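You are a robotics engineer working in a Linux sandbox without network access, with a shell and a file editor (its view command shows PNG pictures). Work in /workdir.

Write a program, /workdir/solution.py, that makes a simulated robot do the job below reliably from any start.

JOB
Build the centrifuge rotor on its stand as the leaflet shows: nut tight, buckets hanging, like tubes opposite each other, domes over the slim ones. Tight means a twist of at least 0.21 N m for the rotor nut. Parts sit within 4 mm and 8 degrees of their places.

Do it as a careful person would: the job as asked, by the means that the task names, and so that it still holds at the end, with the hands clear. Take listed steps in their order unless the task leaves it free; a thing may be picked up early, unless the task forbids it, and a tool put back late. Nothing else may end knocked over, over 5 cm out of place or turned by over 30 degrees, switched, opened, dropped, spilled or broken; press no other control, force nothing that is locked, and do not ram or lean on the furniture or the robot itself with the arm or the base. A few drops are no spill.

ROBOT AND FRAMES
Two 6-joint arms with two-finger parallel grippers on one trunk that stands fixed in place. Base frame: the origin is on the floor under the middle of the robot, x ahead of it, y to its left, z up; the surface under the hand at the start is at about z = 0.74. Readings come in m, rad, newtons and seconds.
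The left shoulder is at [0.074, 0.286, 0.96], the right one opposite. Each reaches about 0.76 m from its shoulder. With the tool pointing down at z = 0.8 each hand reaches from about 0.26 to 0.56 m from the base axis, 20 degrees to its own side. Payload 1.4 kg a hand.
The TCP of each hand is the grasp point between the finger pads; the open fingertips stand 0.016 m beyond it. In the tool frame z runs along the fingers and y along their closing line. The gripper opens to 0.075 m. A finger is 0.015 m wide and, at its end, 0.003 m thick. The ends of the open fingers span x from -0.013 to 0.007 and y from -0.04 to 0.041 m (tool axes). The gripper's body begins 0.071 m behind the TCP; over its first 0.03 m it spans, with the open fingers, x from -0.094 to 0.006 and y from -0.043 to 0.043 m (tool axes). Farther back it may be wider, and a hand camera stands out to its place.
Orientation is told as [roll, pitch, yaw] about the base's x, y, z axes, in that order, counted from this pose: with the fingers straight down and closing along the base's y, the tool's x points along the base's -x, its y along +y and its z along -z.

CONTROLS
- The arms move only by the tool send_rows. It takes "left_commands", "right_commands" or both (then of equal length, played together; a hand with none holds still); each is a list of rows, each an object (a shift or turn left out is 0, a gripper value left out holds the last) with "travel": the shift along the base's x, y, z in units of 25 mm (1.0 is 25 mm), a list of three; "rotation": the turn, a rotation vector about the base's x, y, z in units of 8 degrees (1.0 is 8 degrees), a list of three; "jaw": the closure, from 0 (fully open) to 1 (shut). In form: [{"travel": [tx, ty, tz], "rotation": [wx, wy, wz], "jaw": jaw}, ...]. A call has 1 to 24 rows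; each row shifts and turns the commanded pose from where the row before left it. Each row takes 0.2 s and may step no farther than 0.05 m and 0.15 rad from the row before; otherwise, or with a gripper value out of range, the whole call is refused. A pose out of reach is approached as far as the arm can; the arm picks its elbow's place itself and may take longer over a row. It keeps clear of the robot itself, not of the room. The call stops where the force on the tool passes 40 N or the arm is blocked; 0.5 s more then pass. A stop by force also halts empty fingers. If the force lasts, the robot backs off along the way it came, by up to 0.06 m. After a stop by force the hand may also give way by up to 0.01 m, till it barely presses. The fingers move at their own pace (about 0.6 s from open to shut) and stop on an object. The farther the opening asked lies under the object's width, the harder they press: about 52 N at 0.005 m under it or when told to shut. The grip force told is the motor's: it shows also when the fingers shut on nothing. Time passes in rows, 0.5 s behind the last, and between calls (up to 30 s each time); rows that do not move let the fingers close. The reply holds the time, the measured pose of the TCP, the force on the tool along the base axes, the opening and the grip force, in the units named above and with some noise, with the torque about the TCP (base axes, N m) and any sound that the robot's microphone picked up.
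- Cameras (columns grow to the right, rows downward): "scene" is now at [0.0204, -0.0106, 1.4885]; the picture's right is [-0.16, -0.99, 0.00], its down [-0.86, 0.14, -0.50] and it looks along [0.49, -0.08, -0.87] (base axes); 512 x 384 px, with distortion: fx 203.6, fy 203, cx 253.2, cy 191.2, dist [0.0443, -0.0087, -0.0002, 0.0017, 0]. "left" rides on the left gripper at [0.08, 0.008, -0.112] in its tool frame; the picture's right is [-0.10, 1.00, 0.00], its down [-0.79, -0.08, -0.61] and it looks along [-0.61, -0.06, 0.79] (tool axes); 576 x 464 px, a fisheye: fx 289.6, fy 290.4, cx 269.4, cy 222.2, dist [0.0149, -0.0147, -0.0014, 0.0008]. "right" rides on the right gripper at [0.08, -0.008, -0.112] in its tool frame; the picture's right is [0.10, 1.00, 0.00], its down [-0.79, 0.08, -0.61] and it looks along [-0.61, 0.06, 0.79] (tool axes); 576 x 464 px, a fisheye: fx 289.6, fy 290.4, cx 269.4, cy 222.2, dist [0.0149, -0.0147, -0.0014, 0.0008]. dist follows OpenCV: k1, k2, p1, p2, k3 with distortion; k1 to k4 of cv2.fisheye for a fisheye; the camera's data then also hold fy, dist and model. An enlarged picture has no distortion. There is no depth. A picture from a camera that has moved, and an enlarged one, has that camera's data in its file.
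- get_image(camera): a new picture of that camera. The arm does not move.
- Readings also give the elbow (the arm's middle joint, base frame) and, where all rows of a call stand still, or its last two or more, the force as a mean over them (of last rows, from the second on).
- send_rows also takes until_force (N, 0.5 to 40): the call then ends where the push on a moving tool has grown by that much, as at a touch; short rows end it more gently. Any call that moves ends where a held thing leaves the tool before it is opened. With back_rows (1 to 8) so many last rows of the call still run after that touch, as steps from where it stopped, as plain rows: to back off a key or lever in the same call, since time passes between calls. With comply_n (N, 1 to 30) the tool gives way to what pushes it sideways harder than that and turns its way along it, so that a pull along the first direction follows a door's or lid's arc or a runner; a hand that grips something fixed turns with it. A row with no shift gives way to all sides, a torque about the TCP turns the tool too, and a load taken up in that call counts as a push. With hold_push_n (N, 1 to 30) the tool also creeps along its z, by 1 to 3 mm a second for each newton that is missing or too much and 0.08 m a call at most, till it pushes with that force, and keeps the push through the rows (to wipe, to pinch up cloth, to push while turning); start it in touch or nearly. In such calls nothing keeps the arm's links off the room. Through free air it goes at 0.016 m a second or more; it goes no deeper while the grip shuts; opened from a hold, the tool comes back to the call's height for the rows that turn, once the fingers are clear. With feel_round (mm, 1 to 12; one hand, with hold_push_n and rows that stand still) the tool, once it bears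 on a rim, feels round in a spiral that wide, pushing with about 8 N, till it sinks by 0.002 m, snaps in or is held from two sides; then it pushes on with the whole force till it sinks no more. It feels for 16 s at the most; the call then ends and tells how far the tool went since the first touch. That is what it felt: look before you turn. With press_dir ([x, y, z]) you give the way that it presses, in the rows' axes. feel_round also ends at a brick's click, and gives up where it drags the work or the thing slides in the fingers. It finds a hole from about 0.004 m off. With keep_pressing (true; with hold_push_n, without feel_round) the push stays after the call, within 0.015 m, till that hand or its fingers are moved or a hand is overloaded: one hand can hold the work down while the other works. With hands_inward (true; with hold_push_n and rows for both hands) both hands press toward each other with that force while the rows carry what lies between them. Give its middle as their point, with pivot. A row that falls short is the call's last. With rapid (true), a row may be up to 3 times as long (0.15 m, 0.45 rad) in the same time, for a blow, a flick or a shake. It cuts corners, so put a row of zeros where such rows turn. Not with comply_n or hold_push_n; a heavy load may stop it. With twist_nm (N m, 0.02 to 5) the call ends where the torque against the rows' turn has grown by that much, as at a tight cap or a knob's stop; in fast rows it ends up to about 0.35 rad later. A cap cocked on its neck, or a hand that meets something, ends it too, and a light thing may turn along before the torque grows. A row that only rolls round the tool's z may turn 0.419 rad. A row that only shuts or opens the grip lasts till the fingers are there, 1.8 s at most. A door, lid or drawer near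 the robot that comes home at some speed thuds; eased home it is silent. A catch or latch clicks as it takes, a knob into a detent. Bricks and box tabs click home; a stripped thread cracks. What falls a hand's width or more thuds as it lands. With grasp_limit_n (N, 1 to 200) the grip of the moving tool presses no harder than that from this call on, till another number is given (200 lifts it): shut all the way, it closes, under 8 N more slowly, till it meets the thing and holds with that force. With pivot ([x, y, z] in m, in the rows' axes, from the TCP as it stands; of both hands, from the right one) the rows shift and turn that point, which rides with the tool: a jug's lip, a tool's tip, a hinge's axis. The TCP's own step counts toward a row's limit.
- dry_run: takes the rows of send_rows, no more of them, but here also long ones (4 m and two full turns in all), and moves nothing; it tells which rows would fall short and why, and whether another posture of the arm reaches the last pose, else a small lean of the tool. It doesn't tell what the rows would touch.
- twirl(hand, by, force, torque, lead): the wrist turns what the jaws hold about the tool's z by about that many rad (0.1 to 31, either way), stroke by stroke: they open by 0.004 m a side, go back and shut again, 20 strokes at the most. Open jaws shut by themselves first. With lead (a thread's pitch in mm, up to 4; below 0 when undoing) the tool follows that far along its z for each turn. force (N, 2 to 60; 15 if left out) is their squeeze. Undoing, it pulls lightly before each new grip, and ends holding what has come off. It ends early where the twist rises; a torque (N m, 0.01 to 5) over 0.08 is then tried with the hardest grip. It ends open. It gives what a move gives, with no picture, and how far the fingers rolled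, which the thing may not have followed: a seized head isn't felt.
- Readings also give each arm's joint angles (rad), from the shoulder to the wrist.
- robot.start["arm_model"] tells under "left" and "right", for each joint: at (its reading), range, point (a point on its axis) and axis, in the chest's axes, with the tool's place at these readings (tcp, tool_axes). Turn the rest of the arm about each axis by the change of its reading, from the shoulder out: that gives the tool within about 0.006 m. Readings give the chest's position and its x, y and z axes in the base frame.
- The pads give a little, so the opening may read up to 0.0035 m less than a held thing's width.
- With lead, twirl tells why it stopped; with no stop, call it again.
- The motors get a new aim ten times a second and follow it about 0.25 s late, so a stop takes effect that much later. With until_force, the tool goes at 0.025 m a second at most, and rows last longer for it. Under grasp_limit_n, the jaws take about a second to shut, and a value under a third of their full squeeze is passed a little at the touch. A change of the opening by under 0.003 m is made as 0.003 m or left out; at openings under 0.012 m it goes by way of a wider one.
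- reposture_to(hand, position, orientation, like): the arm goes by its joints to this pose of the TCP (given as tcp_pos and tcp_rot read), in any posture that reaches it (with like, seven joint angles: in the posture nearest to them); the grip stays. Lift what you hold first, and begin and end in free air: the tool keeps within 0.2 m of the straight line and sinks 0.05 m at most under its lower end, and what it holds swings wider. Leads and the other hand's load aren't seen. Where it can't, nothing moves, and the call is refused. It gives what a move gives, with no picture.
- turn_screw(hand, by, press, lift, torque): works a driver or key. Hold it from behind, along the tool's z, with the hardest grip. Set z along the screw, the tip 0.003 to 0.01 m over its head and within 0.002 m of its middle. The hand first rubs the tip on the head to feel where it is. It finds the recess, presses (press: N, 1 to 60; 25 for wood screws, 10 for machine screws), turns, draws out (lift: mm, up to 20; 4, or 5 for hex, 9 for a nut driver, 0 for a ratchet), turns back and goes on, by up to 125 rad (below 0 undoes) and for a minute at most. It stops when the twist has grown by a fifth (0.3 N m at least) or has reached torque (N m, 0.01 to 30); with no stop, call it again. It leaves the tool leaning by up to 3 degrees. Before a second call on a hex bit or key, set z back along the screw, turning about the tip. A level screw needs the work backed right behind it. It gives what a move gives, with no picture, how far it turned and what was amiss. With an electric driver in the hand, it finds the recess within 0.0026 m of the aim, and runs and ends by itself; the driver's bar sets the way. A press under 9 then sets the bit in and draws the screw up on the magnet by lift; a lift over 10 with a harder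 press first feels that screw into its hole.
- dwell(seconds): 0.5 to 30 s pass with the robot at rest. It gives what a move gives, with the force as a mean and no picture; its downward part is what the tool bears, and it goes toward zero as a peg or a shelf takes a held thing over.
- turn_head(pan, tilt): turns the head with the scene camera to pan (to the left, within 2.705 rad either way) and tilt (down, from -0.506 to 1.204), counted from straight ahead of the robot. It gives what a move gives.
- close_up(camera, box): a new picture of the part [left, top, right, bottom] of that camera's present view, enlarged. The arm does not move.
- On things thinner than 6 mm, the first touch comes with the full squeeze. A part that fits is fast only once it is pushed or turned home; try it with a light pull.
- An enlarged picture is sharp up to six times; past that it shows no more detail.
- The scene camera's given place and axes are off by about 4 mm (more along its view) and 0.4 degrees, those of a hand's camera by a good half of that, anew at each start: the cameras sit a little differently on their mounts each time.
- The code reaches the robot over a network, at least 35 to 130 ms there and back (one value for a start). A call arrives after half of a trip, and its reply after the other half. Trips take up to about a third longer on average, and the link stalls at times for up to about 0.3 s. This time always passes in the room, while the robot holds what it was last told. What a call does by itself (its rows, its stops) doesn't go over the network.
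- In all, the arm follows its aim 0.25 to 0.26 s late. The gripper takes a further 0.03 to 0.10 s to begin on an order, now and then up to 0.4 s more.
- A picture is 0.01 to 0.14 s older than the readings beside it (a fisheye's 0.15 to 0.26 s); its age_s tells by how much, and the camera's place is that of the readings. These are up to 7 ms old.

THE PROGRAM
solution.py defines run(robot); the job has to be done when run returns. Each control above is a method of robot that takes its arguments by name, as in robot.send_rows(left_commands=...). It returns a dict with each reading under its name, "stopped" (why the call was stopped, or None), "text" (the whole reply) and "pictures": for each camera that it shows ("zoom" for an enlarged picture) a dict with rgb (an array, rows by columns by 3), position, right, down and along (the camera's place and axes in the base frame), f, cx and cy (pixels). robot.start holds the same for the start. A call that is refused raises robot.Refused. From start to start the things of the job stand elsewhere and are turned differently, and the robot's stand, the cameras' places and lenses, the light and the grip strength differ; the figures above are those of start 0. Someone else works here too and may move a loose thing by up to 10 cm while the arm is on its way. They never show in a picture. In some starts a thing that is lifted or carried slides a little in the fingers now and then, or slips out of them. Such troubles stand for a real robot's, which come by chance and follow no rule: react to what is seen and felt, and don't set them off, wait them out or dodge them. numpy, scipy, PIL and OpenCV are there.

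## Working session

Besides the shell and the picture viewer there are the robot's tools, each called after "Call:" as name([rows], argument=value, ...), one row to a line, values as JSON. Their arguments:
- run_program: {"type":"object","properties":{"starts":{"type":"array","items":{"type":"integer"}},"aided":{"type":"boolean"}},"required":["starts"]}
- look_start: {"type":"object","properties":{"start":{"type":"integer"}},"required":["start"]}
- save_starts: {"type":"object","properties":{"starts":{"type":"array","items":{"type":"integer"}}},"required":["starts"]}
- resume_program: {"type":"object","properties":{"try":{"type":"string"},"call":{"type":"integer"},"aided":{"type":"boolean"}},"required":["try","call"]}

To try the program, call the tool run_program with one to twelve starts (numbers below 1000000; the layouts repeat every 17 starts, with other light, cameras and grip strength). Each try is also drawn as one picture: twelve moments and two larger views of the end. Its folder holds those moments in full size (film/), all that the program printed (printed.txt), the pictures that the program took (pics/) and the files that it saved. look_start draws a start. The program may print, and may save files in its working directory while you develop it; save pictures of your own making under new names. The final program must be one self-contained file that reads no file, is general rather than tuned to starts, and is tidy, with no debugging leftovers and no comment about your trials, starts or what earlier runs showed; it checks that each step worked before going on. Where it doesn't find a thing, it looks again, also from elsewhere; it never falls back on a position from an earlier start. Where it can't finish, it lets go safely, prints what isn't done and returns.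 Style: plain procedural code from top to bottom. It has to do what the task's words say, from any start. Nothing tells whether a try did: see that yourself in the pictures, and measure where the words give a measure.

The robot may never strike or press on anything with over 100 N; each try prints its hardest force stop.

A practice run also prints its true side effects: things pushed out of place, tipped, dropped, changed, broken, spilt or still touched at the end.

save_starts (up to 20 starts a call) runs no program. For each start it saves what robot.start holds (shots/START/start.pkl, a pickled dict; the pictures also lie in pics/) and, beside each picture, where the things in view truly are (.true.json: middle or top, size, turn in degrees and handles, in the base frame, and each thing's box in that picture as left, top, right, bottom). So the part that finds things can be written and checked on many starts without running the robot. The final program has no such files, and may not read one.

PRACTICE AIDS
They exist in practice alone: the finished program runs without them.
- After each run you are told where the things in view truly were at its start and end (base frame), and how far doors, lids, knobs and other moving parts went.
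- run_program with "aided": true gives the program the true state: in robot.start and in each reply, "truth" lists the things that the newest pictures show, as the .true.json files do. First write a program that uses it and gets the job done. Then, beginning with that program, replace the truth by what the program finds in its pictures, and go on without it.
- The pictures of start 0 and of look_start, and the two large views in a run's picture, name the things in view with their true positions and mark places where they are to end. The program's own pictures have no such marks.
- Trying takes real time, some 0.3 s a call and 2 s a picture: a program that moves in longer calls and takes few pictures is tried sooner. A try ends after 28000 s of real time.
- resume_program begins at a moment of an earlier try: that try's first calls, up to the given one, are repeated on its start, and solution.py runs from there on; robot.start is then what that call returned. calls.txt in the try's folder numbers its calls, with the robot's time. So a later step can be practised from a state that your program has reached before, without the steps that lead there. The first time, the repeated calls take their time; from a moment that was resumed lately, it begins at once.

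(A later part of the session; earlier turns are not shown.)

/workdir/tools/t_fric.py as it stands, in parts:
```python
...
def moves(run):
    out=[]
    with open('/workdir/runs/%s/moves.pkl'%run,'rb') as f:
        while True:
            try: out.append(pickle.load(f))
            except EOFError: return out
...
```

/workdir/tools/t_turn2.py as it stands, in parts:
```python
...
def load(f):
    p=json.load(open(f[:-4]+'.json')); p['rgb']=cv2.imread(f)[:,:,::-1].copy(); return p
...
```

```bash
cd /workdir/runs && awk '/#### put_on_domes/,0' 021_start15/log.txt | cut -c1-175 | awk '/== set_in/{n++} {print}' | grep -v "^L" | head -90
```

```text
#### put_on_domes
== take c623 right dome score1.30 tilt40 take-15 put30
  c624 t1044 r n14 d[-99.0 -270.6 -71.1] r[1.9 -12.5 -44.4] -> [333.8 -347.8 869.9] F[0.7 -0.1 0.1] T[-0.03 0.01 0.01] w66.4  
  c626 t1047 r n6 d[0.5 -1.6 -44.3] r[-0.2 0.0 0.0] -> [335.3 -350.6 828.3] F[0.0 1.1 -0.1] T[0.00 0.01 -0.03] w66.4  
  c628 t1049 r n5 d[-1.9 1.4 -34.1] r[-0.1 0.3 0.2] -> [331.9 -349.5 793.2] F[0.0 -0.6 1.0] T[-0.01 0.02 0.02] w66.4  
  c630 t1051 r n4 d[2.0 0.8 -1.1] r[-0.2 -0.4 0.0] -> [334.8 -349.5 791.0] F[-0.4 -0.1 0.3] T[0.03 0.01 -0.02] w66.4  
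  c631 t1052 r n4 d[-1.4 0.8 1.2] r[-0.1 0.1 -0.1] -> [335.3 -349.0 791.4] F[0.6 -0.4 -0.7] T[0.04 -0.01 -0.01] w66.4  
  c632 t1054 r n4 d[-1.9 0.3 0.9] r[-0.1 0.1 -0.1] -> [334.2 -348.3 793.0] F[1.4 0.2 0.0] T[0.00 0.01 0.00] w66.4  
  c633 t1055 r n4 d[-0.8 -0.3 -0.7] r[0.2 0.2 -0.2] -> [333.3 -348.4 792.4] F[-1.3 -0.1 0.5] T[0.00 0.01 0.01] w66.4  
  c634 t1057 r n1 d[0.0 0.0 0.0] r[0.0 0.0 0.0] -> [333.3 -348.5 792.4] F[0.1 -0.5 0.9] T[0.03 0.06 0.00] w51.4  
== take -> True
== set_in c634 right dome score1.30 tilt40 take-15 put30
  c635 t1058 r n4 d[0.1 -0.0 22.2] r[0.0 0.0 -0.0] -> [328.3 -346.8 811.7] F[-0.2 0.5 -1.2] T[0.01 -0.03 -0.02] w51.4  
  c636 t1063 r n19 d[200.8 309.6 161.3] r[0.6 -0.8 44.9] -> [525.9 -33.9 972.1] F[-0.9 -0.8 -0.4] T[0.00 -0.05 0.01] w51.4  
  c637 t1064 r n4 d[-1.0 5.5 -9.2] r[-0.1 0.3 0.7] -> [525.6 -27.1 963.2] F[-0.7 -0.8 -0.8] T[-0.01 0.02 -0.02] w51.4  
     held dome at [535.0 -23.4 940.0] lean[0.2 0.5] yaw45.3 inhand[-12.2 -0.3 0.7 40.4 -0.1] ([0.533, -0.022, 0.941], -36.0, 1)
  c639 t1066 r n4 d[-1.9 -0.7 -7.8] r[0.5 -0.2 -0.1] -> [525.8 -28.2 954.4] F[0.8 1.2 0.5] T[-0.02 0.01 -0.03] w51.4  
  c640 t1068 r n4 d[-1.3 -0.5 0.5] r[-0.0 -0.2 -0.3] -> [524.0 -29.1 952.2] F[0.9 1.5 -0.4] T[-0.02 0.00 -0.02] w51.4  
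  c641 t1069 r n4 d[0.6 0.4 2.7] r[0.1 -0.3 -0.2] -> [524.0 -28.3 954.4] F[1.4 1.3 0.0] T[-0.03 0.03 0.01] w51.4  
     held dome at [532.8 -23.1 931.5] lean[-0.0 -0.1] yaw45.2 inhand[-12.2 -0.2 0.6 40.4 -0.2] ([0.531, -0.022, 0.932], -36.0, 0)
  c643 t1071 r n5 d[0.4 -0.9 -8.0] r[-0.1 0.0 0.1] -> [524.8 -28.2 950.9] F[0.5 0.1 -0.1] T[-0.02 0.00 0.00] w51.4  
  c644 t1073 r n4 d[-0.2 -0.6 -7.9] r[-0.3 0.2 0.2] -> [523.8 -28.5 944.0] F[0.5 -0.1 0.1] T[0.01 0.03 -0.01] w51.4  
  c645 t1074 r n5 d[-0.0 0.0 -8.0] r[-0.0 -0.0 -0.0] -> [524.5 -28.6 938.3] F[0.8 0.6 0.5] T[0.01 0.03 0.01] w51.4  
  c646 t1079 r n19 d[0.0 0.0 0.0] r[0.0 0.0 0.0] -> [524.3 -27.6 934.8] F[-0.6 -0.9 -0.4] T[-0.01 -0.01 0.04] w51.4  
  c647 t1081 r n7 d[-0.1 0.1 -24.0] r[-0.0 -0.0 0.0] -> [524.8 -26.7 913.4] F[0.6 -0.2 0.0] T[-0.02 0.00 0.00] w51.4  
  c648 t1082 r n5 d[-0.0 0.0 -12.7] r[0.0 -0.0 0.0] -> [529.0 -25.0 911.6] F[-0.3 -0.3 1.6] T[-0.03 0.05 -0.02] w51.4  
  c649 t1084 r n6 d[0.1 -0.2 60.5] r[0.0 0.0 -0.0] -> [525.1 -29.5 952.4] F[-0.1 0.2 -0.8] T[-0.01 -0.01 -0.02] w51.4  
  c650 t1086 r n4 d[4.1 4.5 19.3] r[1.2 -2.0 0.1] -> [530.5 -24.7 974.9] F[0.2 0.1 -0.4] T[-0.01 -0.02 0.02] w51.4  
  c651 t1087 r n5 d[-6.1 -4.0 -2.3] r[-0.9 1.8 -0.1] -> [524.9 -28.0 972.6] F[-1.6 -0.3 -1.6] T[0.00 -0.02 -0.02] w51.4  
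  c652 t1089 r n4 d[-0.3 -0.7 -9.7] r[-0.1 0.3 -0.1] -> [523.3 -28.7 962.6] F[0.0 0.5 -0.9] T[0.03 0.00 0.02] w51.4  
     held dome at [531.2 -23.9 939.6] lean[1.9 1.2] yaw45.3 inhand[-12.6 -0.4 1.2 42.5 -0.2] ([0.529, -0.022, 0.941], -36.0, 3)
  c654 t1091 r n4 d[1.8 -0.5 -8.2] r[1.2 -1.9 -0.1] -> [524.3 -28.1 952.6] F[1.7 1.3 -0.3] T[-0.03 0.02 -0.01] w51.4  
  c655 t1092 r n4 d[0.4 -0.7 2.0] r[0.0 -0.4 -0.1] -> [524.3 -29.1 954.3] F[1.2 0.7 -0.5] T[0.00 -0.05 -0.01] w51.4  
     held dome at [532.6 -23.9 931.9] lean[0.5 0.2] yaw45.3 inhand[-12.6 -0.3 1.0 42.9 -0.2] ([0.53, -0.022, 0.933], -36.0, 1)
  c657 t1094 r n4 d[1.0 -0.4 -3.0] r[0.2 -0.5 -0.0] -> [524.2 -28.1 952.2] F[1.2 0.4 -0.2] T[-0.04 0.00 -0.01] w51.4  
  c658 t1096 r n4 d[0.9 -0.8 -0.7] r[-0.1 0.2 -0.2] -> [524.3 -28.5 952.0] F[-0.6 -1.2 0.4] T[0.02 -0.03 0.00] w51.4  
     held dome at [533.5 -23.5 930.0] lean[-0.1 -0.2] yaw45.2 inhand[-12.6 -0.4 1.0 42.9 -0.2] ([0.531, -0.022, 0.931], -36.0, 0)
  c660 t1098 r n4 d[0.4 -0.7 -7.9] r[-0.2 0.1 0.1] -> [524.9 -28.4 948.8] F[0.2 -0.2 -0.3] T[0.03 0.00 0.03] w51.4  
  c661 t1099 r n4 d[0.2 -0.4 -7.9] r[-0.2 0.2 -0.1] -> [524.3 -29.2 942.1] F[0.2 0.4 0.0] T[-0.01 0.02 0.05] w51.4  
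  c662 t1101 r n5 d[-0.0 0.0 -8.0] r[-0.0 -0.0 -0.0] -> [525.0 -29.6 936.2] F[-0.1 -1.1 -0.6] T[-0.01 0.02 -0.05] w51.4  
  c663 t1105 r n19 d[0.0 0.0 0.0] r[0.0 0.0 0.0] -> [526.1 -30.3 933.8] F[-1.2 -0.5 -0.5] T[-0.02 -0.01 0.00] w51.4  
  c664 t1107 r n7 d[-0.1 0.1 -24.0] r[-0.0 -0.0 0.0] -> [525.5 -30.7 911.9] F[-0.5 0.3 -0.5] T[-0.01 0.01 -0.01] w51.4  
  c665 t1109 r n5 d[-0.0 0.0 -11.6] r[0.0 -0.0 -0.0] -> [530.2 -28.2 910.6] F[0.9 0.2 2.7] T[-0.01 0.09 -0.01] w51.4  
  c666 t1110 r n6 d[0.1 -0.2 61.1] r[0.0 0.0 -0.0] -> [525.7 -31.9 951.0] F[-0.1 -0.1 -0.7] T[0.01 -0.01 0.00] w51.4  
  c667 t1112 r n4 d[4.8 3.7 20.3] r[1.4 -2.3 0.1] -> [530.5 -28.9 972.5] F[-0.1 1.2 -0.9] T[-0.01 -0.01 -0.03] w51.4  
  c668 t1114 r n5 d[-5.6 -0.1 -0.2] r[-0.9 1.9 0.1] -> [526.5 -29.2 979.5] F[-2.2 -0.9 -0.5] T[0.04 0.00 0.00] w51.4  
  c669 t1115 r n4 d[-1.4 0.3 -17.0] r[-0.3 0.8 0.1] -> [524.9 -29.1 962.3] F[-0.4 -0.3 -0.3] T[0.04 0.02 0.02] w51.4  
     held dome at [534.2 -25.4 940.1] lean[1.4 1.1] yaw45.2 inhand[-12.8 -0.4 1.4 44.8 -0.1] ([0.532, -0.025, 0.942], -37.0, 2)
  c671 t1117 r n4 d[-1.3 1.7 -8.8] r[1.1 -1.5 0.0] -> [523.8 -30.0 945.5] F[1.6 -0.1 -0.6] T[-0.02 0.03 0.02] w51.4  
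  c672 t1118 r n4 d[0.8 1.9 8.2] r[0.6 -1.2 0.1] -> [524.7 -26.8 954.6] F[2.0 0.0 -0.2] T[-0.02 0.02 -0.02] w51.4  
  c673 t1120 r n4 d[-0.3 -1.3 -0.5] r[-0.2 0.2 0.0] -> [524.0 -27.9 954.0] F[0.1 -0.3 -1.4] T[0.01 -0.01 0.03] w51.4  
     held dome at [532.7 -23.3 932.0] lean[0.5 0.1] yaw45.1 inhand[-12.8 -0.3 1.2 45.3 -0.2] ([0.531, -0.022, 0.933], -37.0, 1)
  c675 t1122 r n5 d[0.7 -0.4 -8.2] r[0.1 -0.5 0.1] -> [524.4 -27.6 947.8] F[1.4 -0.6 -0.3] T[-0.01 -0.02 0.01] w51.4  
  c676 t1124 r n4 d[0.3 -0.8 -7.9] r[-0.3 0.3 -0.1] -> [524.2 -27.1 946.2] F[0.2 -0.2 0.3] T[-0.02 0.00 0.03] w51.4  
  c677 t1128 r n19 d[0.0 0.0 0.0] r[0.0 0.0 0.0] -> [523.8 -26.7 945.1] F[-1.0 -0.8 -1.1] T[-0.01 -0.04 0.01] w51.4  
  c678 t1130 r n5 d[-0.0 0.0 -8.0] r[-0.0 -0.0 -0.0] -> [524.3 -26.3 938.7] F[0.1 1.0 0.0] T[-0.01 -0.03 0.01] w51.4  
  c679 t1131 r n5 d[-0.0 0.0 -8.0] r[-0.0 -0.0 -0.0] -> [524.1 -27.8 930.4] F[0.0 0.4 0.0] T[-0.02 -0.01 0.00] w51.4  
  c680 t1133 r n7 d[-0.1 0.1 -24.0] r[0.0 -0.0 0.0] -> [525.3 -26.6 910.6] F[-0.4 -1.1 2.4] T[-0.08 0.07 -0.01] w51.4  
  c681 t1135 r n6 d[0.1 -0.2 61.0] r[0.0 0.0 -0.0] -> [524.2 -27.9 957.5] F[0.0 -0.3 -1.3] T[-0.03 -0.01 0.02] w51.4  
  c682 t1136 r n4 d[1.3 1.3 13.8] r[0.6 -1.1 -0.1] -> [525.6 -25.8 974.5] F[0.1 0.1 -0.8] T[0.00 0.00 0.00] w51.4  
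  c683 t1138 r n5 d[-0.9 -2.7 -2.6] r[-0.5 1.2 -0.0] -> [524.1 -27.8 975.8] F[-1.9 0.1 -0.2] T[-0.02 0.00 -0.01] w51.4  
  c684 t1140 r n4 d[0.7 -0.6 -13.9] r[-0.0 0.4 0.0] -> [525.2 -28.7 963.9] F[-0.6 -0.3 -0.6] T[-0.01 0.01 0.03] w51.4  
     held dome at [533.4 -22.9 942.4] lean[0.1 0.1] yaw45.3 inhand[-12.9 -0.4 1.2 45.9 -0.2] ([0.531, -0.021, 0.944], -36.0, 0)
  c686 t1142 r n4 d[0.4 -1.2 -10.4] r[0.1 -0.1 -0.0] -> [524.7 -29.2 954.9] F[-0.2 -0.6 -0.2] T[-0.03 0.07 -0.01] w51.4  
     held dome at [533.3 -24.6 933.1] lean[0.3 0.2] yaw45.1 inhand[-12.9 -0.3 1.2 46.0 -0.2] ([0.531, -0.023, 0.934], -36.0, 0)
  c688 t1144 r n5 d[0.6 0.5 -8.1] r[0.2 -0.3 0.1] -> [525.0 -28.5 945.9] F[-0.2 -0.7 0.1] T[0.00 0.01 0.01] w51.4  
  c689 t1145 r n5 d[0.3 -0.2 -8.1] r[0.0 -0.2 0.1] -> [526.1 -29.4 937.5] F[0.5 0.8 0.3] T[-0.04 0.00 0.02] w51.4  
  c690 t1147 r n5 d[-0.0 0.0 -8.0] r[0.0 -0.0 -0.0] -> [527.7 -29.8 932.9] F[0.4 0.0 0.3] T[0.01 -0.01 -0.02] w51.4  
  c691 t1149 r n7 d[-0.1 0.1 -24.0] r[0.0 -0.0 0.0] -> [528.7 -28.9 911.4] F[-0.1 0.4 0.9] T[-0.02 0.01 0.00] w51.4  
  c692 t1151 r n5 d[-0.0 0.0 -11.8] r[0.0 -0.0 -0.0] -> [531.7 -26.1 909.9] F[0.2 -0.2 2.8] T[-0.04 0.09 0.01] w51.4  
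  c693 t1155 r n19 d[0.0 0.0 0.0] r[0.0 0.0 0.0] -> [534.8 -24.4 908.8] F[-0.6 -0.2 1.8] T[0.04 -0.01 0.00] w51.4  
  c694 t1157 r n5 d[-0.0 0.0 -9.7] r[0.0 -0.0 -0.0] -> [535.9 -23.9 908.1] F[0.1 0.2 4.5] T[-0.01 0.09 0.02] w51.4  
  c695 t1159 r n6 d[0.1 -0.2 62.9] r[-0.0 0.0 -0.0] -> [526.3 -29.5 940.5] F[0.4 0.0 -0.8] T[0.00 -0.01 -0.04] w51.4  
  c696 t1160 r n5 d[10.2 5.7 29.8] r[2.1 -3.9 0.1] -> [535.3 -24.9 970.8] F[-0.4 0.4 -0.7] T[0.00 -0.01 -0.01] w51.4  
  c697 t1162 r n5 d[-10.4 -4.1 1.3] r[-1.9 3.2 -0.3] -> [525.9 -29.6 971.6] F[-0.1 -0.2 -0.5] T[-0.01 0.01 0.02] w51.4  
  c698 t1163 r n4 d[-0.6 0.8 -9.8] r[-0.4 0.4 -0.1] -> [526.1 -26.9 970.7] F[-0.7 0.4 0.8] T[0.04 -0.02 0.00] w51.4  
  c699 t1165 r n4 d[-0.9 -1.9 -8.8] r[-0.3 0.7 -0.2] -> [524.7 -29.0 960.6] F[-0.2 -0.6 0.4] T[-0.03 0.04 0.02] w51.4  
     held dome at [533.8 -26.9 939.6] lean[-0.2 -0.5] yaw45.1 inhand[-13.1 -2.0 0.2 45.3 -0.7] ([0.529, -0.026, 0.94], -38.0, 11)
  c701 t1167 r n4 d[-2.2 3.3 -7.2] r[-0.5 0.2 0.1] -> [523.3 -27.3 953.5] F[0.6 -0.8 0.1] T[0.01 0.03 0.04] w51.4  
     held dome at [532.5 -25.1 932.8] lean[0.4 -0.4] yaw45.1 inhand[-13.1 -2.3 0.1 45.4 -1.0] ([0.527, -0.024, 0.933], -38.0, 12)
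  c703 t1169 r n5 d[0.8 0.8 -6.9] r[5.7 -10.1 0.2] -> [523.9 -26.2 943.4] F[1.7 0.8 0.0] T[0.02 0.06 0.04] w51.4  
  c704 t1170 r n4 d[-0.9 -1.9 5.5] r[0.1 -0.4 0.2] -> [522.5 -28.9 947.5] F[0.8 0.1 -1.1] T[-0.01 -0.04 0.00] w51.4  
  c705 t1172 r n4 d[0.5 0.7 1.5] r[0.2 -0.2 -0.1] -> [522.2 -28.5 949.7] F[1.1 1.6 -0.5] T[0.04 -0.02 0.00] w51.4  
     held dome at [531.0 -23.3 930.0] lean[0.0 0.2] yaw45.5 inhand[-13.9 -0.5 2.3 56.8 -0.5] ([0.529, -0.022, 0.931], -37.0, 0)
  c707 t1174 r n5 d[1.0 -0.6 -8.0] r[0.2 -0.0 -0.1] -> [522.9 -27.6 947.8] F[1.0 0.1 0.1] T[0.02 0.05 0.02] w51.4  
  c708 t1176 r n4 d[0.6 -0.8 -7.9] r[-0.3 0.3 -0.1] -> [522.5 -28.3 940.3] F[-0.5 -0.6 -0.6] T[-0.02 0.03 0.03] w51.4  
  c709 t1177 r n5 d[-0.0 0.0 -8.0] r[0.0 -0.0 -0.0] -> [523.2 -28.3 932.4] F[1.2 0.3 -0.3] T[-0.03 0.05 0.01] w51.4  
  c710 t1179 r n7 d[-0.1 0.1 -24.0] r[0.0 -0.0 0.0] -> [524.0 -27.8 909.6] F[-0.7 0.4 0.2] T[0.01 0.00 0.01] w51.4  
  c711 t1184 r n19 d[0.0 0.0 0.0] r[0.0 0.0 0.0] -> [523.8 -30.0 904.8] F[0.5 -1.0 -0.1] T[0.00 -0.01 -0.02] w51.4  
  c712 t1185 r n4 d[-0.0 0.0 -6.7] r[0.0 -0.0 -0.0] -> [524.3 -29.0 902.8] F[0.1 0.1 0.2] T[-0.04 0.03 0.01] w51.4  
```

```bash
cd /workdir/tools && cat > stats.py <<'EOF'
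import re,sys,glob,os
for run in sorted(sum([glob.glob('/workdir/runs/%s_start*'%r) for r in sys.argv[1:]],[]),key=lambda r:(r[:-len(r.split('start')[-1])],int(r.split('start')[-1]))):
    if not os.path.exists(run+'/log.txt'): continue
    log=open(run+'/log.txt').read(); out=[]
    for m in re.finditer(r'== (take|set_in) c(\d+) (\w+) (.*?) score(\S+) tilt(\d+)(.*?)(?:== \1 -> (\w+)\n(?:   OFF .*?\[(.*?)\])?|Traceback)',log,re.S):
        what,c,side,kind,score,tilt,body,res,off=m.groups()
        k=''.join(w[0] for w in kind.split())
        if what=='take':
            if res!='True': out.append('TAKE-%s@%s'%(k,c))
            continue
        w=len(re.findall(r' n19 d\[-?0.0 -?0.0 -?0.0\]',body)); L=len(re.findall(r'^L',body,re.M)); st=len(re.findall('stopped',body))
        out.append('%s%s:L%d%s%s%s'%(k,side[0].upper(),L,'w%d'%w if w else '','S%d'%st if st else '','' if res=='True' else '!%s@%s'%(res,c)))
    print(os.path.basename(run),' '.join(out))
EOF
python stats.py 020 021; grep -h "stopped" ../runs/021_start*/log.txt | sed -e 's/.*stopped/stopped/' | cut -c1-110 | sed -e 's/[0-9.]\+/N/g' | sort | uniq -c
```

```text
020_start0 
020_start1 
020_start2 
020_start3 
021_start4 yL:L4 nR:L5w1 bL:L16w5S8!None@211
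021_start5 yL:L4 nR:L6w1 bL:L4w1 bL:L4 bL:L10w2 bL:L4 baR:L0S2!False@383 baR:L8w2 yaR:L12w3 yaR:L8w1 baR:L5 wtR:L6 stR:L6w1 stR:L4 wtR:L5 dR:L7w2 dR:L7w1
021_start6 yL:L6w1 nR:L4 bL:L5w1 bL:L4 bL:L4 bL:L6w2 baR:L5 yaR:L6w1 yaR:L4w1 baR:L7w1 wtR:L8w2 stR:L4 stR:L5 wtR:L5 dR:L4 dR:L5
021_start7 yL:L4w1 nR:L5 bL:L11w5!None@214
021_start8 yL:L4 nR:L6w1 bL:L6w2 bL:L12w5!None@256
021_start9 yL:L0S2!False@29 yL:L6w1 nR:L4 bL:L4w1 bL:L12w4 bL:L4 bL:L4w1 baR:L5w1 yaR:L4 yaR:L4 baR:L0S2!False@498 baR:L4 wtR:L4 stR:L5 stR:L6 wtR:L4 dR:L4w1 dR:L8w2
021_start10 TAKE-y@18 yL:L9w3 nR:L4w1 bL:L10w5!None@252
021_start11 yL:L4w1 nR:L6w1 bL:L4w1 bL:L8w3 bL:L4 bL:L5w1 baR:L7w1 yaR:L12w3 yaR:L4 baR:L4 wtR:L13w3 stR:L4 stR:L7w1 wtR:L6 dR:L6 dR:L5
021_start12 yL:L4 nR:L7w1 bL:L4w1 bL:L5w1 bL:L4w1 bL:L4w1 baR:L4 yaR:L6w1 yaR:L6w2 baR:L4 wtR:L4 stR:L8w2 stR:L10w1 wtR:L4 dR:L10w3 dR:L10w2
021_start13 yL:L5 nR:L5 bL:L7w2 bL:L4w1 bL:L4 TAKE-b@320 bL:L8w3 baR:L5 yaR:L5 yaR:L4w1 baR:L4 wtR:L4 stR:L5 stR:L4 wtR:L4 dR:L4 dR:L6
021_start14 baR:L4 yaR:L4 yL:L6 nR:L6 bL:L4 bL:L5 bL:L5 bL:L4 baR:L4 yaR:L6w1 yaR:L5 baR:L0S2!False@487 baR:L5 wtR:L7w1 stR:L14w3 stR:L4w1 wtR:L0S2!False@678 wtR:L4 dR:L12w3 dR:L4w1
021_start15 yL:L7w2 nR:L4w1 bL:L7w1 bL:L4w1 bL:L5 bL:L8w1 baR:L5w1 yaR:L4 yaR:L4 baR:L4 stR:L4 wtR:L5 stR:L8w1 wtR:L4 dR:L12w5!None@634
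      4 stopped in row N (left hand): the arm was blocked; the commanded pose is now the measured one
      1 stopped in row N (left hand): the held thing left the tool; the commanded pose is now the measured one
      4 stopped in row N (right hand): the held thing left the tool; the commanded pose is now the measured one
     11 stopped in row N (right hand): the torque grew by the amount asked; the commanded pose is now the measured on
      1 stopped in row N (right hand): the torque grew by the amount asked; the commanded pose is now the measured one
```

```bash
cd /workdir/runs && for s in 5 9 14; do echo == $s; grep -B4 -A1 "left the tool" 021_start$s/log.txt | cut -c1-230 | grep -v "^L"; done; grep -A12 "== take c18 " 021_start10/log.txt | cut -c1-170;  grep -A12 "== take c320 " 021_start13/log.txt | cut -c1-170
```

```text
== 5
  c383 t680 r n1 d[0.0 0.0 0.0] r[0.0 0.0 0.0] -> [435.3 -454.1 837.3] F[0.3 -0.4 1.1] T[0.02 0.00 0.00] w42.2  
== take -> True
== set_in c383 right blue adapter score1.32 tilt36 take-25 put35
  c384 t681 r n4 d[0.3 -0.0 23.1] r[0.0 0.0 -0.0] -> [431.0 -452.4 853.4] F[-0.1 0.7 -1.6] T[0.00 -0.03 -0.02] w42.2  
  c385 t684 r n4 d[4.4 -1.5 7.2] r[-0.5 -1.2 -0.1] -> [439.2 -455.7 865.2] F[-0.7 -0.6 0.4] T[-0.02 0.03 -0.04] w0.4 stopped in row 4 (right hand): the held thing left the tool; the commanded pose is now the measured one stopped i
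  c386 t688 r n20 d[48.1 456.5 130.8] r[0.7 0.5 59.6] -> [497.6 -6.2 996.2] F[-0.9 -1.5 -1.7] T[0.00 -0.03 -0.03] w0.4  
== 9
  c28 t43 l n4 d[0.9 -0.5 0.8] r[0.1 -0.2 -0.1] -> [404.0 177.3 776.6] F[0.0 0.0 -1.1] T[0.04 0.02 -0.01] w57.0  
  c29 t44 l n1 d[0.0 0.0 0.0] r[0.0 0.0 0.0] -> [403.7 177.1 776.4] F[-0.9 -0.2 0.7] T[0.04 0.02 0.01] w40.7  
== take -> True
== set_in c29 left yoke score1.31 tilt36 take-40 put-20
  c30 t46 l n7 d[0.2 -0.2 93.9] r[-0.0 -0.0 -0.0] -> [399.9 178.9 861.8] F[0.3 0.4 -1.1] T[0.00 -0.04 -0.03] w0.0 stopped in row 4 (left hand): the held thing left the tool; the commanded pose is now the measured one stopped in ro
  c31 t49 l n13 d[92.0 -238.8 65.7] r[-2.3 1.1 21.8] -> [487.5 -61.1 931.4] F[-1.1 1.7 -0.4] T[0.01 -0.06 0.03] w0.0  
--
== take -> True
== set_in c498 right blue adapter score1.39 tilt24 take-25 put30
  c499 t839 r n4 d[0.2 -0.1 22.0] r[0.0 0.0 -0.0] -> [378.1 -465.2 854.1] F[0.2 0.4 -1.1] T[0.01 0.00 -0.03] w41.1  
  c500 t840 r n4 d[3.9 -0.9 7.2] r[-0.4 -1.0 0.1] -> [382.3 -466.6 863.1] F[0.6 0.3 -1.8] T[0.00 -0.03 0.00] w41.1  
  c501 t842 r n17 d[20.7 377.4 120.0] r[0.4 -0.2 54.9] -> [387.4 -414.0 874.1] F[-1.3 -0.5 -0.8] T[-0.04 -0.05 0.00] w11.4 stopped in row 3 (right hand): the held thing left the tool; the commanded pose is now the measured one sto
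== set_in -> False
== 14
  c487 t806 r n1 d[0.0 0.0 0.0] r[0.0 0.0 0.0] -> [388.7 -187.9 839.8] F[-0.3 -0.6 -0.2] T[-0.03 -0.03 0.05] w42.1  
== take -> True
== set_in c487 right blue adapter score1.39 tilt24 take20 put35
  c488 t808 r n4 d[0.0 -0.2 29.9] r[-0.0 0.0 -0.0] -> [386.1 -188.8 866.7] F[-0.6 0.5 -1.9] T[-0.01 0.02 0.02] w42.1  
  c489 t810 r n10 d[25.0 117.6 117.4] r[0.6 -0.7 14.9] -> [402.9 -143.7 983.0] F[-0.5 0.2 0.2] T[-0.02 -0.01 0.00] w0.4 stopped in row 5 (right hand): the held thing left the tool; the commanded pose is now the measured one stoppe
== set_in -> False
--
  c677 t1090 r n4 d[-0.5 0.8 -2.1] r[0.0 -0.2 0.1] -> [526.7 -292.6 866.0] F[-0.1 -2.0 0.5] T[0.03 -0.02 0.01] w50.0  
  c678 t1092 r n1 d[0.0 0.0 0.0] r[0.0 0.0 0.0] -> [526.1 -293.3 863.4] F[0.6 0.1 1.6] T[0.02 0.05 0.00] w34.4  
== take -> True
== set_in c678 right wide tube score1.39 tilt24 take0 put35
  c679 t1094 r n6 d[-0.2 -0.3 80.8] r[-0.0 0.0 -0.0] -> [524.6 -294.0 940.0] F[-1.3 0.4 -0.9] T[-0.03 0.00 -0.02] w16.6 stopped in row 5 (right hand): the held thing left the tool; the commanded pose is now the measured one stoppe
  c680 t1097 r n14 d[-115.9 222.8 76.2] r[1.5 -0.5 34.9] -> [414.3 -74.4 1011.9] F[0.5 0.6 0.6] T[-0.03 0.02 -0.03] w0.0  
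== take c18 left yoke score1.34 tilt32 take-40 put-25
  c19 t31 l n11 d[5.9 -110.4 -193.0] r[2.3 2.1 -39.9] -> [403.0 161.6 849.0] F[-0.2 -0.7 1.6] T[-0.01 0.02 0.00] w56.9  
L20 l f289 corr[1.4 3.0 -1.4 0.3 -0.3 0.4] st2:96 bl3:80 bl4:76 ye5:93 ye6:68 do7:65 do8:72 nu9:50 yo10:82 bu15:75 bu16:84 bu17:61 bu18:87
  c21 t33 l n6 d[-6.5 -3.4 -48.4] r[0.3 0.4 -1.2] -> [397.4 159.0 798.8] F[0.2 -0.2 0.3] T[-0.01 0.03 0.00] w56.9  
L22 l f316 corr[-0.1 -0.5 -0.3 0.0 0.1 0.0] st2:89 bl3:88 bl4:80 ye6:80 do7:63 do8:67 nu9:37 yo10:18 bu16:76 bu18:85
  c23 t36 l n6 d[0.6 0.0 50.6] r[0.0 0.0 -0.0] -> [394.2 158.1 844.6] F[0.0 0.5 -1.4] T[-0.05 0.01 0.02] w56.9  
== take -> False
  c24 t37 l n4 d[0.1 0.0 13.4] r[0.0 0.0 -0.0] -> [394.7 158.4 858.0] F[0.5 -0.2 -1.6] T[-0.03 0.00 0.00] w56.9  
  c25 t40 l n11 d[-87.2 124.7 178.0] r[4.3 17.0 40.5] -> [310.2 279.0 1042.1] F[0.2 0.1 -0.3] T[-0.05 0.01 -0.05] w75.0  
L26 l f289 corr[-0.5 0.3 1.6 -0.1 -0.2 -0.2] fi0:91 st2:74 bl4:81 ye5:92 do7:70 do8:93 wi11:64 wi12:72 sl13:65 bu15:82 bu16:81 bu17:85 bu18:78
== take c26 left yoke score1.33 tilt32 take-45 put-25
  c27 t44 l n12 d[33.5 -131.6 -193.7] r[-5.4 -17.5 -44.0] -> [344.2 158.9 847.7] F[0.0 1.1 0.6] T[0.02 0.02 0.01] w56.9  
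L28 l f289 corr[0.6 0.8 -0.8 -0.1 -0.2 0.3] st2:71 bl3:85 bl4:83 do7:100 do8:68 nu9:60 bu15:82 bu16:78 bu17:46 bu18:72 yo19:83
== take c320 left bucket score1.28 tilt32 take40 put-80
  c321 t560 l n4 d[-0.0 -0.0 7.6] r[-0.0 -0.0 0.0] -> [548.1 13.4 912.8] F[0.8 -0.7 0.2] T[0.03 0.02 0.04] w64.9  
  c322 t565 l n23 d[32.4 259.4 -29.2] r[-1.0 17.3 89.9] -> [569.2 263.7 896.2] F[-1.4 1.2 -0.4] T[-0.05 -0.02 0.00] w64.9  
L323 l f289 corr[0.6 0.6 -0.6 -0.2 0.0 0.0] bu16:4
L324 l f564 corr[-0.0 0.0 0.0 -0.0 -0.0 0.0] bu16:3
L325 l f289 corr[-0.0 0.0 0.0 0.0 -0.0 0.0] 
== take -> False
  c326 t568 l n4 d[-0.0 -0.0 8.6] r[-0.0 -0.0 0.0] -> [570.8 265.2 903.3] F[-1.9 0.0 -0.9] T[-0.02 0.02 0.01] w64.9  
  c327 t571 l n12 d[-256.3 22.6 132.1] r[-3.2 16.7 -39.8] -> [312.8 281.0 1039.0] F[0.2 -0.5 1.4] T[-0.04 0.02 0.02] w75.0  
L328 l f289 corr[-0.4 0.4 0.7 -0.1 -0.1 -0.0] fi0:94 st2:77 bl3:85 ye5:81 ye6:82 do7:77 nu9:85 wi10:70 wi11:75 yo12:40 bu13:78 sl14:65 sl15:53 bu17:62 bu18:60
L329 l f1566 corr[0.3 -0.3 -1.0 -0.1 0.1 -0.0] bu19:94
== take c329 left bucket score1.28 tilt28 take-60 put0
  c330 t577 l n15 d[204.0 -55.3 -137.2] r[-5.5 -13.4 -60.3] -> [515.2 236.3 899.9] F[-0.6 0.7 0.0] T[-0.02 0.00 -0.01] w65.1  
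```

```bash
cd /workdir/tools && cat > lows.py <<'EOF'
"""per lowering: commanded/actual steps and Fz"""
import re,sys,glob,os
for run in sys.argv[1:]:
    log=open('/workdir/runs/%s/log.txt'%run).read()
    for m in re.finditer(r'== set_in c(\d+) (\w+) (.*?) score(\S+) tilt(\d+)(.*?)(?:== set_in -> (\w+)|Traceback)',log,re.S):
        c,side,kind,score,tilt,body,res=m.groups(); z=None; s=''; looked=False
        for l in body.split('\n'):
            q=re.match(r'  c(\d+) t\d+ \w n(\d+) d\[(.*?)\] r\[.*?\] -> \[(.*?)\] F\[(.*?)\]',l)
            if l.startswith('L'): s+=' L'; looked=True
            if q:
                d=[float(v) for v in q[3].split()]; p=[float(v) for v in q[4].split()]; F=[float(v) for v in q[5].split()]
                if looked and z is not None:
                    s+=' W%.0f(%.0f)'%(z-p[2],F[2]) if q[2]=='19' and abs(d[2])<.1 else ' ^' if d[2]>15 else ' .' if d[2]>-3.5 else ' %.0f/%.0f(%.0f)'%(z-p[2],-d[2],F[2])
                z=p[2]
        if s.count('W')>1: print(run[4:],c,kind,s.replace(' . . .',' ..').replace('(-0)','(0)').replace('(0)',''))
EOF
python lows.py 021_start5 021_start9 021_start11 021_start12 021_start14 | cut -c1-520
```

```text
start5 278 bucket  L 12/10(-1) .. L .. . L 3/8 8/8(-2) 8/8(-1) 20/24 W2(-2) 22/24 15/16(-1) ^ . . 14/19(-1) 4/5(-1) L 10/10(-1) .. L .. L 7/8(-1) 6/8(-1) 5/8 23/24(-1) W2(-2) 22/24 8/11 ^ . . 15/19(-1) L 8/12(-1) L 9/8(-1) 7/8(-1) 8/8 24/24(-1) 24/24(-1) 14/14(-1) L . ^ L
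start5 399 blue adapter  L 10/8 . L 9/8 7/8 6/8 19/24 W4(-1) 20/24 ^ . . 17/17(-1) L 15/8 . L 6/8 4/8(-1) 7/8 8/8 22/24 W5(-2) 18/24 ^ . . 10/14 L 9/13 L 11/8(-1) 5/8 8/8 23/24 25/24 17/18 L . ^ L
start5 452 yellow adapter  L 12/7(-1) . L .. L L 4/8 7/8(-1) 10/8 20/24 W4(-1) 20/24 ^ . . 7/12 7/6(-1) L 10/6 . L 9/8 6/8(-1) 9/8 20/24(-1) 21/24 W4 10/15(-1) ^ . . 13/15(-1) L 11/10(-1) .. L 6/8(-1) 8/8(-1) 7/8 20/24 W2(-1) 21/24 ^ . . 14/16(-1) L 9/10 L 10/8 8/8(-1) 6/8 22/24 25/24(-1) 16/16(-1) L . ^ L
start5 739 dome  L 11/7(-1) . L . . L 3/8 6/8(1) W3(-1) 6/8 24/24(1) 4/11(3) ^ . . 11/10 L 5/6(1) . . L 5/8 9/8 8/8 22/24 6/9(1) W2 L . ^ L
start9 273 bucket  L 16/9(-1) . . L 7/8(-1) 3/8(-1) 4/8(-1) W3(-1) 4/8(-1) ^ ^ . 23/24(-1) L 5/9(-1) 4/4(-1) . . L . L 6/8(-1) 6/8(-1) 7/8(-2) 24/24(-1) 22/24(-1) W2(-2) 5/8(-1) . ^ . . 14/18 L 12/12(-2) .. L .. L 6/8(-1) 4/8(-2) 5/8(-1) W2(-1) 22/24 24/24(-1) 11/14 ^ . . 10/19(-1) 10/9(-2) L 5/7 . L 10/8(-1) 4/8 7/8 23/24(-2) 25/24 8/10(1) . W3 L . ^ L
start9 688 dome  L 13/10 L L 8/8 6/8 6/8 20/24(1) W0 2/11(4) ^ ^ . 10/13 L 15/12(1) . L 4/4 L 4/8(1) 7/8 8/8(1) 23/24(1) 8/9 W2 L . ^ L
start11 266 bucket  L 11/10(-2) .. L 7/8(-1) 7/8(-1) 5/8(-2) 19/24 W3(-1) 24/24(-1) 13/15 ^ . . 17/19(-1) L 12/10(-2) . L 7/8(-1) 7/8(-2) 4/8 22/24(-1) W1(-1) 22/24(-1) 12/15 ^ . . 30/27(-1) L 4/5 .. L 9/8(-1) 8/8(-1) 7/8(-2) 21/24 25/24(-2) 8/10(1) . W0(1) . . L . ^ L
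start11 441 yellow adapter  L 15/11(-1) . . L . . L . L 6/8 4/8 9/8 23/24 23/24 W6(-1) 11/15 ^ . . 13/15(-1) L 11/10(-1) .. L 5/8(-1) 6/8 8/8(-1) 6/8 W3(-2) 19/24 ^ . . 19/19 L 10/8(-2) . . L 5/8(-1) 7/8(-1) 5/8(-1) W3(-1) 18/24(-1) ^ . . 3/9 8/6 L 7/6 L 8/8(-1) 6/8(-1) 9/8(-1) 19/24(-1) 24/24(1) 19/19 L . ^ L
start11 574 wide tube  L 17/9(-1) . L 6/8(1) 7/8 8/8 22/24 22/24 W2 20/24 ^ . . 13/13(-1) L 12/8 . . L 6/8 4/8 9/8(-1) 21/24(-1) W1 21/24 25/24(-1) 7/8 ^ . . 17/16(-1) L 10/8 . . L . 2/4(-1) L 2/8 9/8 8/8(-1) 21/24 W6(-1) 20/24 ^ . . 6/9 L 11/11(-1) . . L 3/6 . L . . L 5/8 10/8 9/8 21/24 21/24 26/24 . L . ^ L
start12 409 yellow adapter  L 18/10(-1) . L 5/8(-1) 9/8 7/8 20/24(-1) W1 21/24 ^ . . 14/16 L 15/10 . . L 5/8(-1) 8/8(-1) 7/8 20/24(-1) W2(-1) 21/24(-1) 24/24(-1) L . ^ L
start12 502 slim tube  L 18/10(1) . L 5/8(-1) 7/8(1) 8/8 20/24(1) W2(-1) 21/24 ^ . . 8/13(1) L 16/12 . . L 4/8 8/8 6/8 22/24 W3(-1) 19/24 ^ . . 14/16 L 10/9(1) L 7/8(1) 8/8(1) 8/8 23/24 24/24 24/24 L . ^ L
start12 634 dome  L 13/10 L L 6/8 6/8 10/8 20/24(2) 3/9(5) W0(2) 0/6(6) ^ ^ . 8/12 L 14/13(1) . L . . L 3/8(1) 6/8 7/8(-1) W6(-2) 18/24 ^ . . 8/9(-1) L 6/8(2) . L 5/8 8/8(1) 9/8 23/24(1) 4/11(4) W7 L . ^ L
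start12 692 dome  L 8/5(-1) L . L . L 7/8 8/8 7/8 19/24(2) 3/10(4) W1(2) 1/7(4) ^ ^ . 13/15(-1) L 18/12 . L 6/8 6/8 5/8(-1) 22/24 W4(-1) 6/10 ^ . . 8/13 7/6 L 8/7 L 8/8 6/8(-1) 7/8(1) 25/24(-1) 7/6 L . ^ L
start14 576 slim tube  L 8/9 L 10/8(1) 9/8(1) 19/24 22/24 W5(-1) 20/24 ^ . 10/9 L 6/7(-1) . . L 1/8(-1) W2 4/8(1) ^ . 11/7(-1) . L 3/6 . . L 6/5(-1) L L .. L 7/8(1) 7/8(1) 7/8(1) 21/24 22/24 W4(-1) 20/24(1) ^ . 12/6(1) . L -1/6(-1) 6/7 . L . L 7/8 9/8(1) 25/24 21/24(1) 22/24(1) 7/8 L . ^ L
start14 721 dome  L 7/6(-1) L 8/8(1) 7/8(1) 7/8 18/24(1) W2 7/11 ^ . . 9/13(1) L 13/12 L . . L 6/8 8/8 19/24 W3 3/14(2) ^ ^ . 11/13(1) L 18/10 . L . 4/4 L 8/8(1) 4/8(1) 6/8 20/24 W1(1) 1/11(4) ^ ^ . 14/17 L 21/10(-1) . L 5/8 6/8 8/8 7/8 24/24 9/8 L . ^ L
```

```bash
cd /workdir && python - <<'EOF'
import pickle,numpy as np
np.set_printoptions(precision=3,suppress=True,linewidth=200)
f=open('runs/021_start4/moves.pkl','rb'); L=[]
while True:
    try: L.append(pickle.load(f))
    except EOFError: break
for i,(n,h,k,r,held) in enumerate(L):
    if r['stopped'] and 'blocked' in r['stopped']:
        for n,h,k,r,held in L[i-1:i+2]:
            print(n,len(k['left_commands']),np.sum([q['travel'] for q in k['left_commands']],0)*25,r['left_tcp_pos'],r['left_tcp_rot'],r['left_joint angles'],r['left_elbow'],r['left_contact_force'],bool(r['stopped']))
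        print(L[i][3]['text'][:300].replace('\n',' | '))
s=pickle.load(open('shots/4/start.pkl','rb')); print([(j['range']) for j in s['arm_model']['left']['joints']] if 'joints' in s['arm_model']['left'] else s['arm_model']['left'])
EOF
```

```text
215 5 [ -1.96   -2.388 -24.714] [0.5106, -0.1404, 0.9788] [-0.051, -1.031, -0.36] [0.852, 0.773, 0.0, 1.063, 0.318, 1.941, 0.264] [0.195, 0.1461, 1.149] [1.9, -1.6, -1.0] False
216 4 [ 0.337 -1.493 11.096] [0.5096, -0.1398, 0.9848] [-0.064, -1.042, -0.349] [0.852, 0.757, 0.0, 1.075, 0.309, 1.937, 0.264] [0.1929, 0.148, 1.1521] [0.3, 0.1, -1.4] True
218 4 [-1.836 -4.61  -2.043] [0.5071, -0.1426, 0.9788] [-0.072, -1.047, -0.332] [0.862, 0.759, 0.0, 1.098, 0.283, 1.957, 0.278] [0.1911, 0.147, 1.1511] [1.5, 0.6, -1.9] False
t: 422.9 | left_tcp_pos: [0.5096, -0.1398, 0.9848] | left_tcp_rot: [-0.064, -1.042, -0.349] | left_contact_force: [0.3, 0.1, -1.4] | left_mean force: [0.59, -0.53, -1.36] | left_torque: [-0.01, 0.02, 0.03] | left_grip_width: 0.0482 | left_gripper_force: 34.9 | left_joint angles: [0.852, 0.757, 0.0, 1.075, 0.309, 1.
288 4 [-1.173 -1.5   -6.652] [0.5082, -0.144, 0.9787] [-0.086, -1.051, -0.276] [0.869, 0.778, 0.0, 1.068, 0.302, 1.995, 0.311] [0.192, 0.1428, 1.1481] [-0.2, -1.2, -0.3] False
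289 4 [ 0.559 -0.952  4.752] [0.5064, -0.1427, 0.9734] [-0.073, -1.033, -0.293] [0.869, 0.78, 0.0, 1.072, 0.312, 1.986, 0.311] [0.193, 0.1429, 1.148] [0.1, 0.2, -0.7] True
291 4 [ 1.707 -2.481  6.258] [0.5076, -0.1441, 0.9741] [-0.081, -1.045, -0.284] [0.871, 0.78, 0.0, 1.077, 0.295, 1.993, 0.309] [0.193, 0.1429, 1.148] [0.7, -0.2, -1.1] False
t: 542.0 | left_tcp_pos: [0.5064, -0.1427, 0.9734] | left_tcp_rot: [-0.073, -1.033, -0.293] | left_contact_force: [0.1, 0.2, -0.7] | left_mean force: [0.91, -1.01, -1.14] | left_torque: [0.02, -0.02, 0.0] | left_grip_width: 0.0482 | left_gripper_force: 34.3 | left_joint angles: [0.869, 0.78, 0.0, 1.072, 0.312, 1.98
292 4 [ 0.586 -1.111  5.654] [0.5085, -0.1447, 0.9748] [-0.091, -1.053, -0.276] [0.869, 0.778, 0.0, 1.082, 0.281, 1.991, 0.309] [0.193, 0.1429, 1.148] [2.2, -1.2, -1.3] False
293 4 [-0.314 -0.51   4.951] [0.5059, -0.1431, 0.973] [-0.075, -1.033, -0.29] [0.871, 0.78, 0.0, 1.072, 0.312, 1.991, 0.314] [0.1931, 0.1429, 1.147] [0.6, -0.4, -1.1] True
295 4 [ 1.826 -2.396  6.824] [0.5072, -0.1445, 0.9725] [-0.08, -1.044, -0.284] [0.871, 0.782, 0.0, 1.079, 0.291, 1.993, 0.311] [0.193, 0.1421, 1.1471] [-0.1, -1.6, -0.6] False
t: 547.4 | left_tcp_pos: [0.5059, -0.1431, 0.973] | left_tcp_rot: [-0.075, -1.033, -0.29] | left_contact_force: [0.6, -0.4, -1.1] | left_mean force: [0.01, 0.3, -1.59] | left_torque: [-0.01, 0.03, -0.02] | left_grip_width: 0.0482 | left_gripper_force: 34.5 | left_joint angles: [0.871, 0.78, 0.0, 1.072, 0.312, 1.991
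295 4 [ 1.826 -2.396  6.824] [0.5072, -0.1445, 0.9725] [-0.08, -1.044, -0.284] [0.871, 0.782, 0.0, 1.079, 0.291, 1.993, 0.311] [0.193, 0.1421, 1.1471] [-0.1, -1.6, -0.6] False
296 4 [ 0.877 -0.797  7.242] [0.5058, -0.1423, 0.9678] [-0.066, -1.028, -0.297] [0.869, 0.784, 0.0, 1.084, 0.302, 1.99, 0.311] [0.193, 0.1421, 1.1471] [0.0, -0.4, -0.2] True
298 4 [ 2.494 -2.665 11.91 ] [0.5068, -0.143, 0.9699] [-0.068, -1.036, -0.299] [0.869, 0.782, 0.0, 1.084, 0.295, 1.991, 0.307] [0.1931, 0.143, 1.1471] [-0.3, 1.5, -1.0] False
t: 551.4 | left_tcp_pos: [0.5058, -0.1423, 0.9678] | left_tcp_rot: [-0.066, -1.028, -0.297] | left_contact_force: [0.0, -0.4, -0.2] | left_mean force: [0.47, -0.14, -1.52] | left_torque: [-0.03, -0.01, 0.01] | left_grip_width: 0.0482 | left_gripper_force: 34.9 | left_joint angles: [0.869, 0.784, 0.0, 1.084, 0.302, 
{'at': [0.81367, 0.38327, 0.0, 1.3933, 1.35228, 1.57394, 0.81123], 'range': [[-2.58309, 3.01942], [-1.53589, 2.05949], [0.0, 0.0], [0.03491, 3.05433], [-1.53589, 1.53589], [0.03491, 3.10669], [-2.05949, 2.05949]], 'point': [[0.06, 0.3, -0.0409], [0.0737, 0.2854, 0.0], [0.0737, 0.2854, 0.0], [0.1415, 0.2137, 0.2448], [0.3147, 0.0305, 0.2535], [0.3425, 0.0011, 0.18], [0.3157, 0.0296, 0.1442]], 'axis': [[0.0, 0.0, -1.0], [0.7268, 0.6869, 0.0], [0.0, 0.0, 0.0], [0.7268, 0.6869, 0.0], [0.7268, 0.6869, 0.0], [0.6868, -0.7267, 0.0127], [-0.0109, 0.0071, 0.9999]], 'slides': [False, False, False, False, False, False, False], 'tcp': [0.2732, 0.0287, 0.0128], 'tool_axes': [[-0.9999, 0.0023, -0.011], [0.0024, 1.0, -0.0071], [0.0109, -0.0071, -0.9999]]}
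```

```bash
cd /workdir/runs && for s in 4 5 6 7 8 9 10 11 12 13 14 15; do echo -n "s$s: "; awk '/#### fasten_nut/,/#### hang/' 021_start$s/log.txt | python3 -c "
import sys,re
L=[l for l in sys.stdin if l.startswith('  c')]
i=[k for k,l in enumerate(L) if 'torque grew' in l]
o=''
for l in L[i[0]:]:
    q=re.match(r'  c(\d+) t\d+ \w n(\d+) d\[(.*?)\] r\[(.*?)\] -> \[(.*?)\] F\[(.*?)\] T\[(.*?)\] w(\S+)',l)
    if float(q[8])<34: o+=' %s%.0f:%s'%('S' if 'torque grew' in l else '',float(q[4].split()[2]),q[7].split()[2])
    elif not o.endswith('|'): o+=' |'
print(o)"; grep -h tightened 021_start$s/printed.txt; done
```

```text
s4:  S-130:-0.07 | 0:-0.05 -3:0.12 -4:0.12 -3:0.14 -3:0.19 -4:0.31 -4:0.34 -3:0.40 -3:0.44 |
The nut is tightened with 0.44 N m.
s5:  S-130:-0.16 | 0:-0.07 -3:0.21 -4:0.28 -3:0.30 -3:0.63 |
The nut is tightened with 0.63 N m.
s6:  S-130:-0.10 | 0:-0.06 -3:0.10 -3:0.07 -3:0.18 -4:0.24 -3:0.29 -3:0.38 -3:0.47 -3:0.48 |
The nut is tightened with 0.48 N m.
s7:  S-130:-0.06 | 0:0.00 -3:0.07 -4:0.20 -4:0.21 -3:0.28 -3:0.35 -2:0.36 -3:0.42 -4:0.63 |
The nut is tightened with 0.63 N m.
s8:  S-129:-0.05 | 0:0.05 -3:0.11 -4:0.15 -4:0.18 -3:0.26 -3:0.31 -3:0.37 -3:0.46 -3:0.50 |
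The nut is tightened with 0.50 N m.
s9:  S-130:-0.05 | 0:-0.03 -3:0.06 -4:0.17 -4:0.20 -3:0.26 -4:0.26 -2:0.36 -4:0.40 -4:0.52 |
The nut is tightened with 0.52 N m.
s10:  S-130:-0.11 | 0:-0.02 -3:0.12 -4:0.15 -3:0.19 -3:0.21 -3:0.35 -4:0.39 -4:0.46 |
The nut is tightened with 0.46 N m.
s11:  S-130:-0.08 | 0:0.00 -3:0.11 -4:0.18 -4:0.34 -4:0.34 -3:0.42 -3:0.39 |
The nut is tightened with 0.39 N m.
s12:  S-130:-0.08 | 0:0.02 -3:0.04 -4:0.14 -3:0.12 -4:0.19 -3:0.25 -4:0.35 -3:0.41 -4:0.49 |
The nut is tightened with 0.49 N m.
s13:  S-130:-0.09 | 0:-0.01 -3:0.11 -4:0.12 -4:0.19 -3:0.25 -3:0.27 -4:0.34 -3:0.34 -4:0.29 -3:0.42 -4:0.47 |
The nut is tightened with 0.47 N m.
s14:  S-130:-0.10 | 0:0.02 -3:0.11 -3:0.12 -4:0.20 -3:0.24 -4:0.25 -3:0.30 -4:0.40 -3:0.53 |
The nut is tightened with 0.53 N m.
s15:  S-130:-0.09 | 0:-0.03 -3:0.07 -5:0.15 -3:0.16 -3:0.19 -3:0.28 -4:0.28 -3:0.44 -3:0.50 |
The nut is tightened with 0.50 N m.
```

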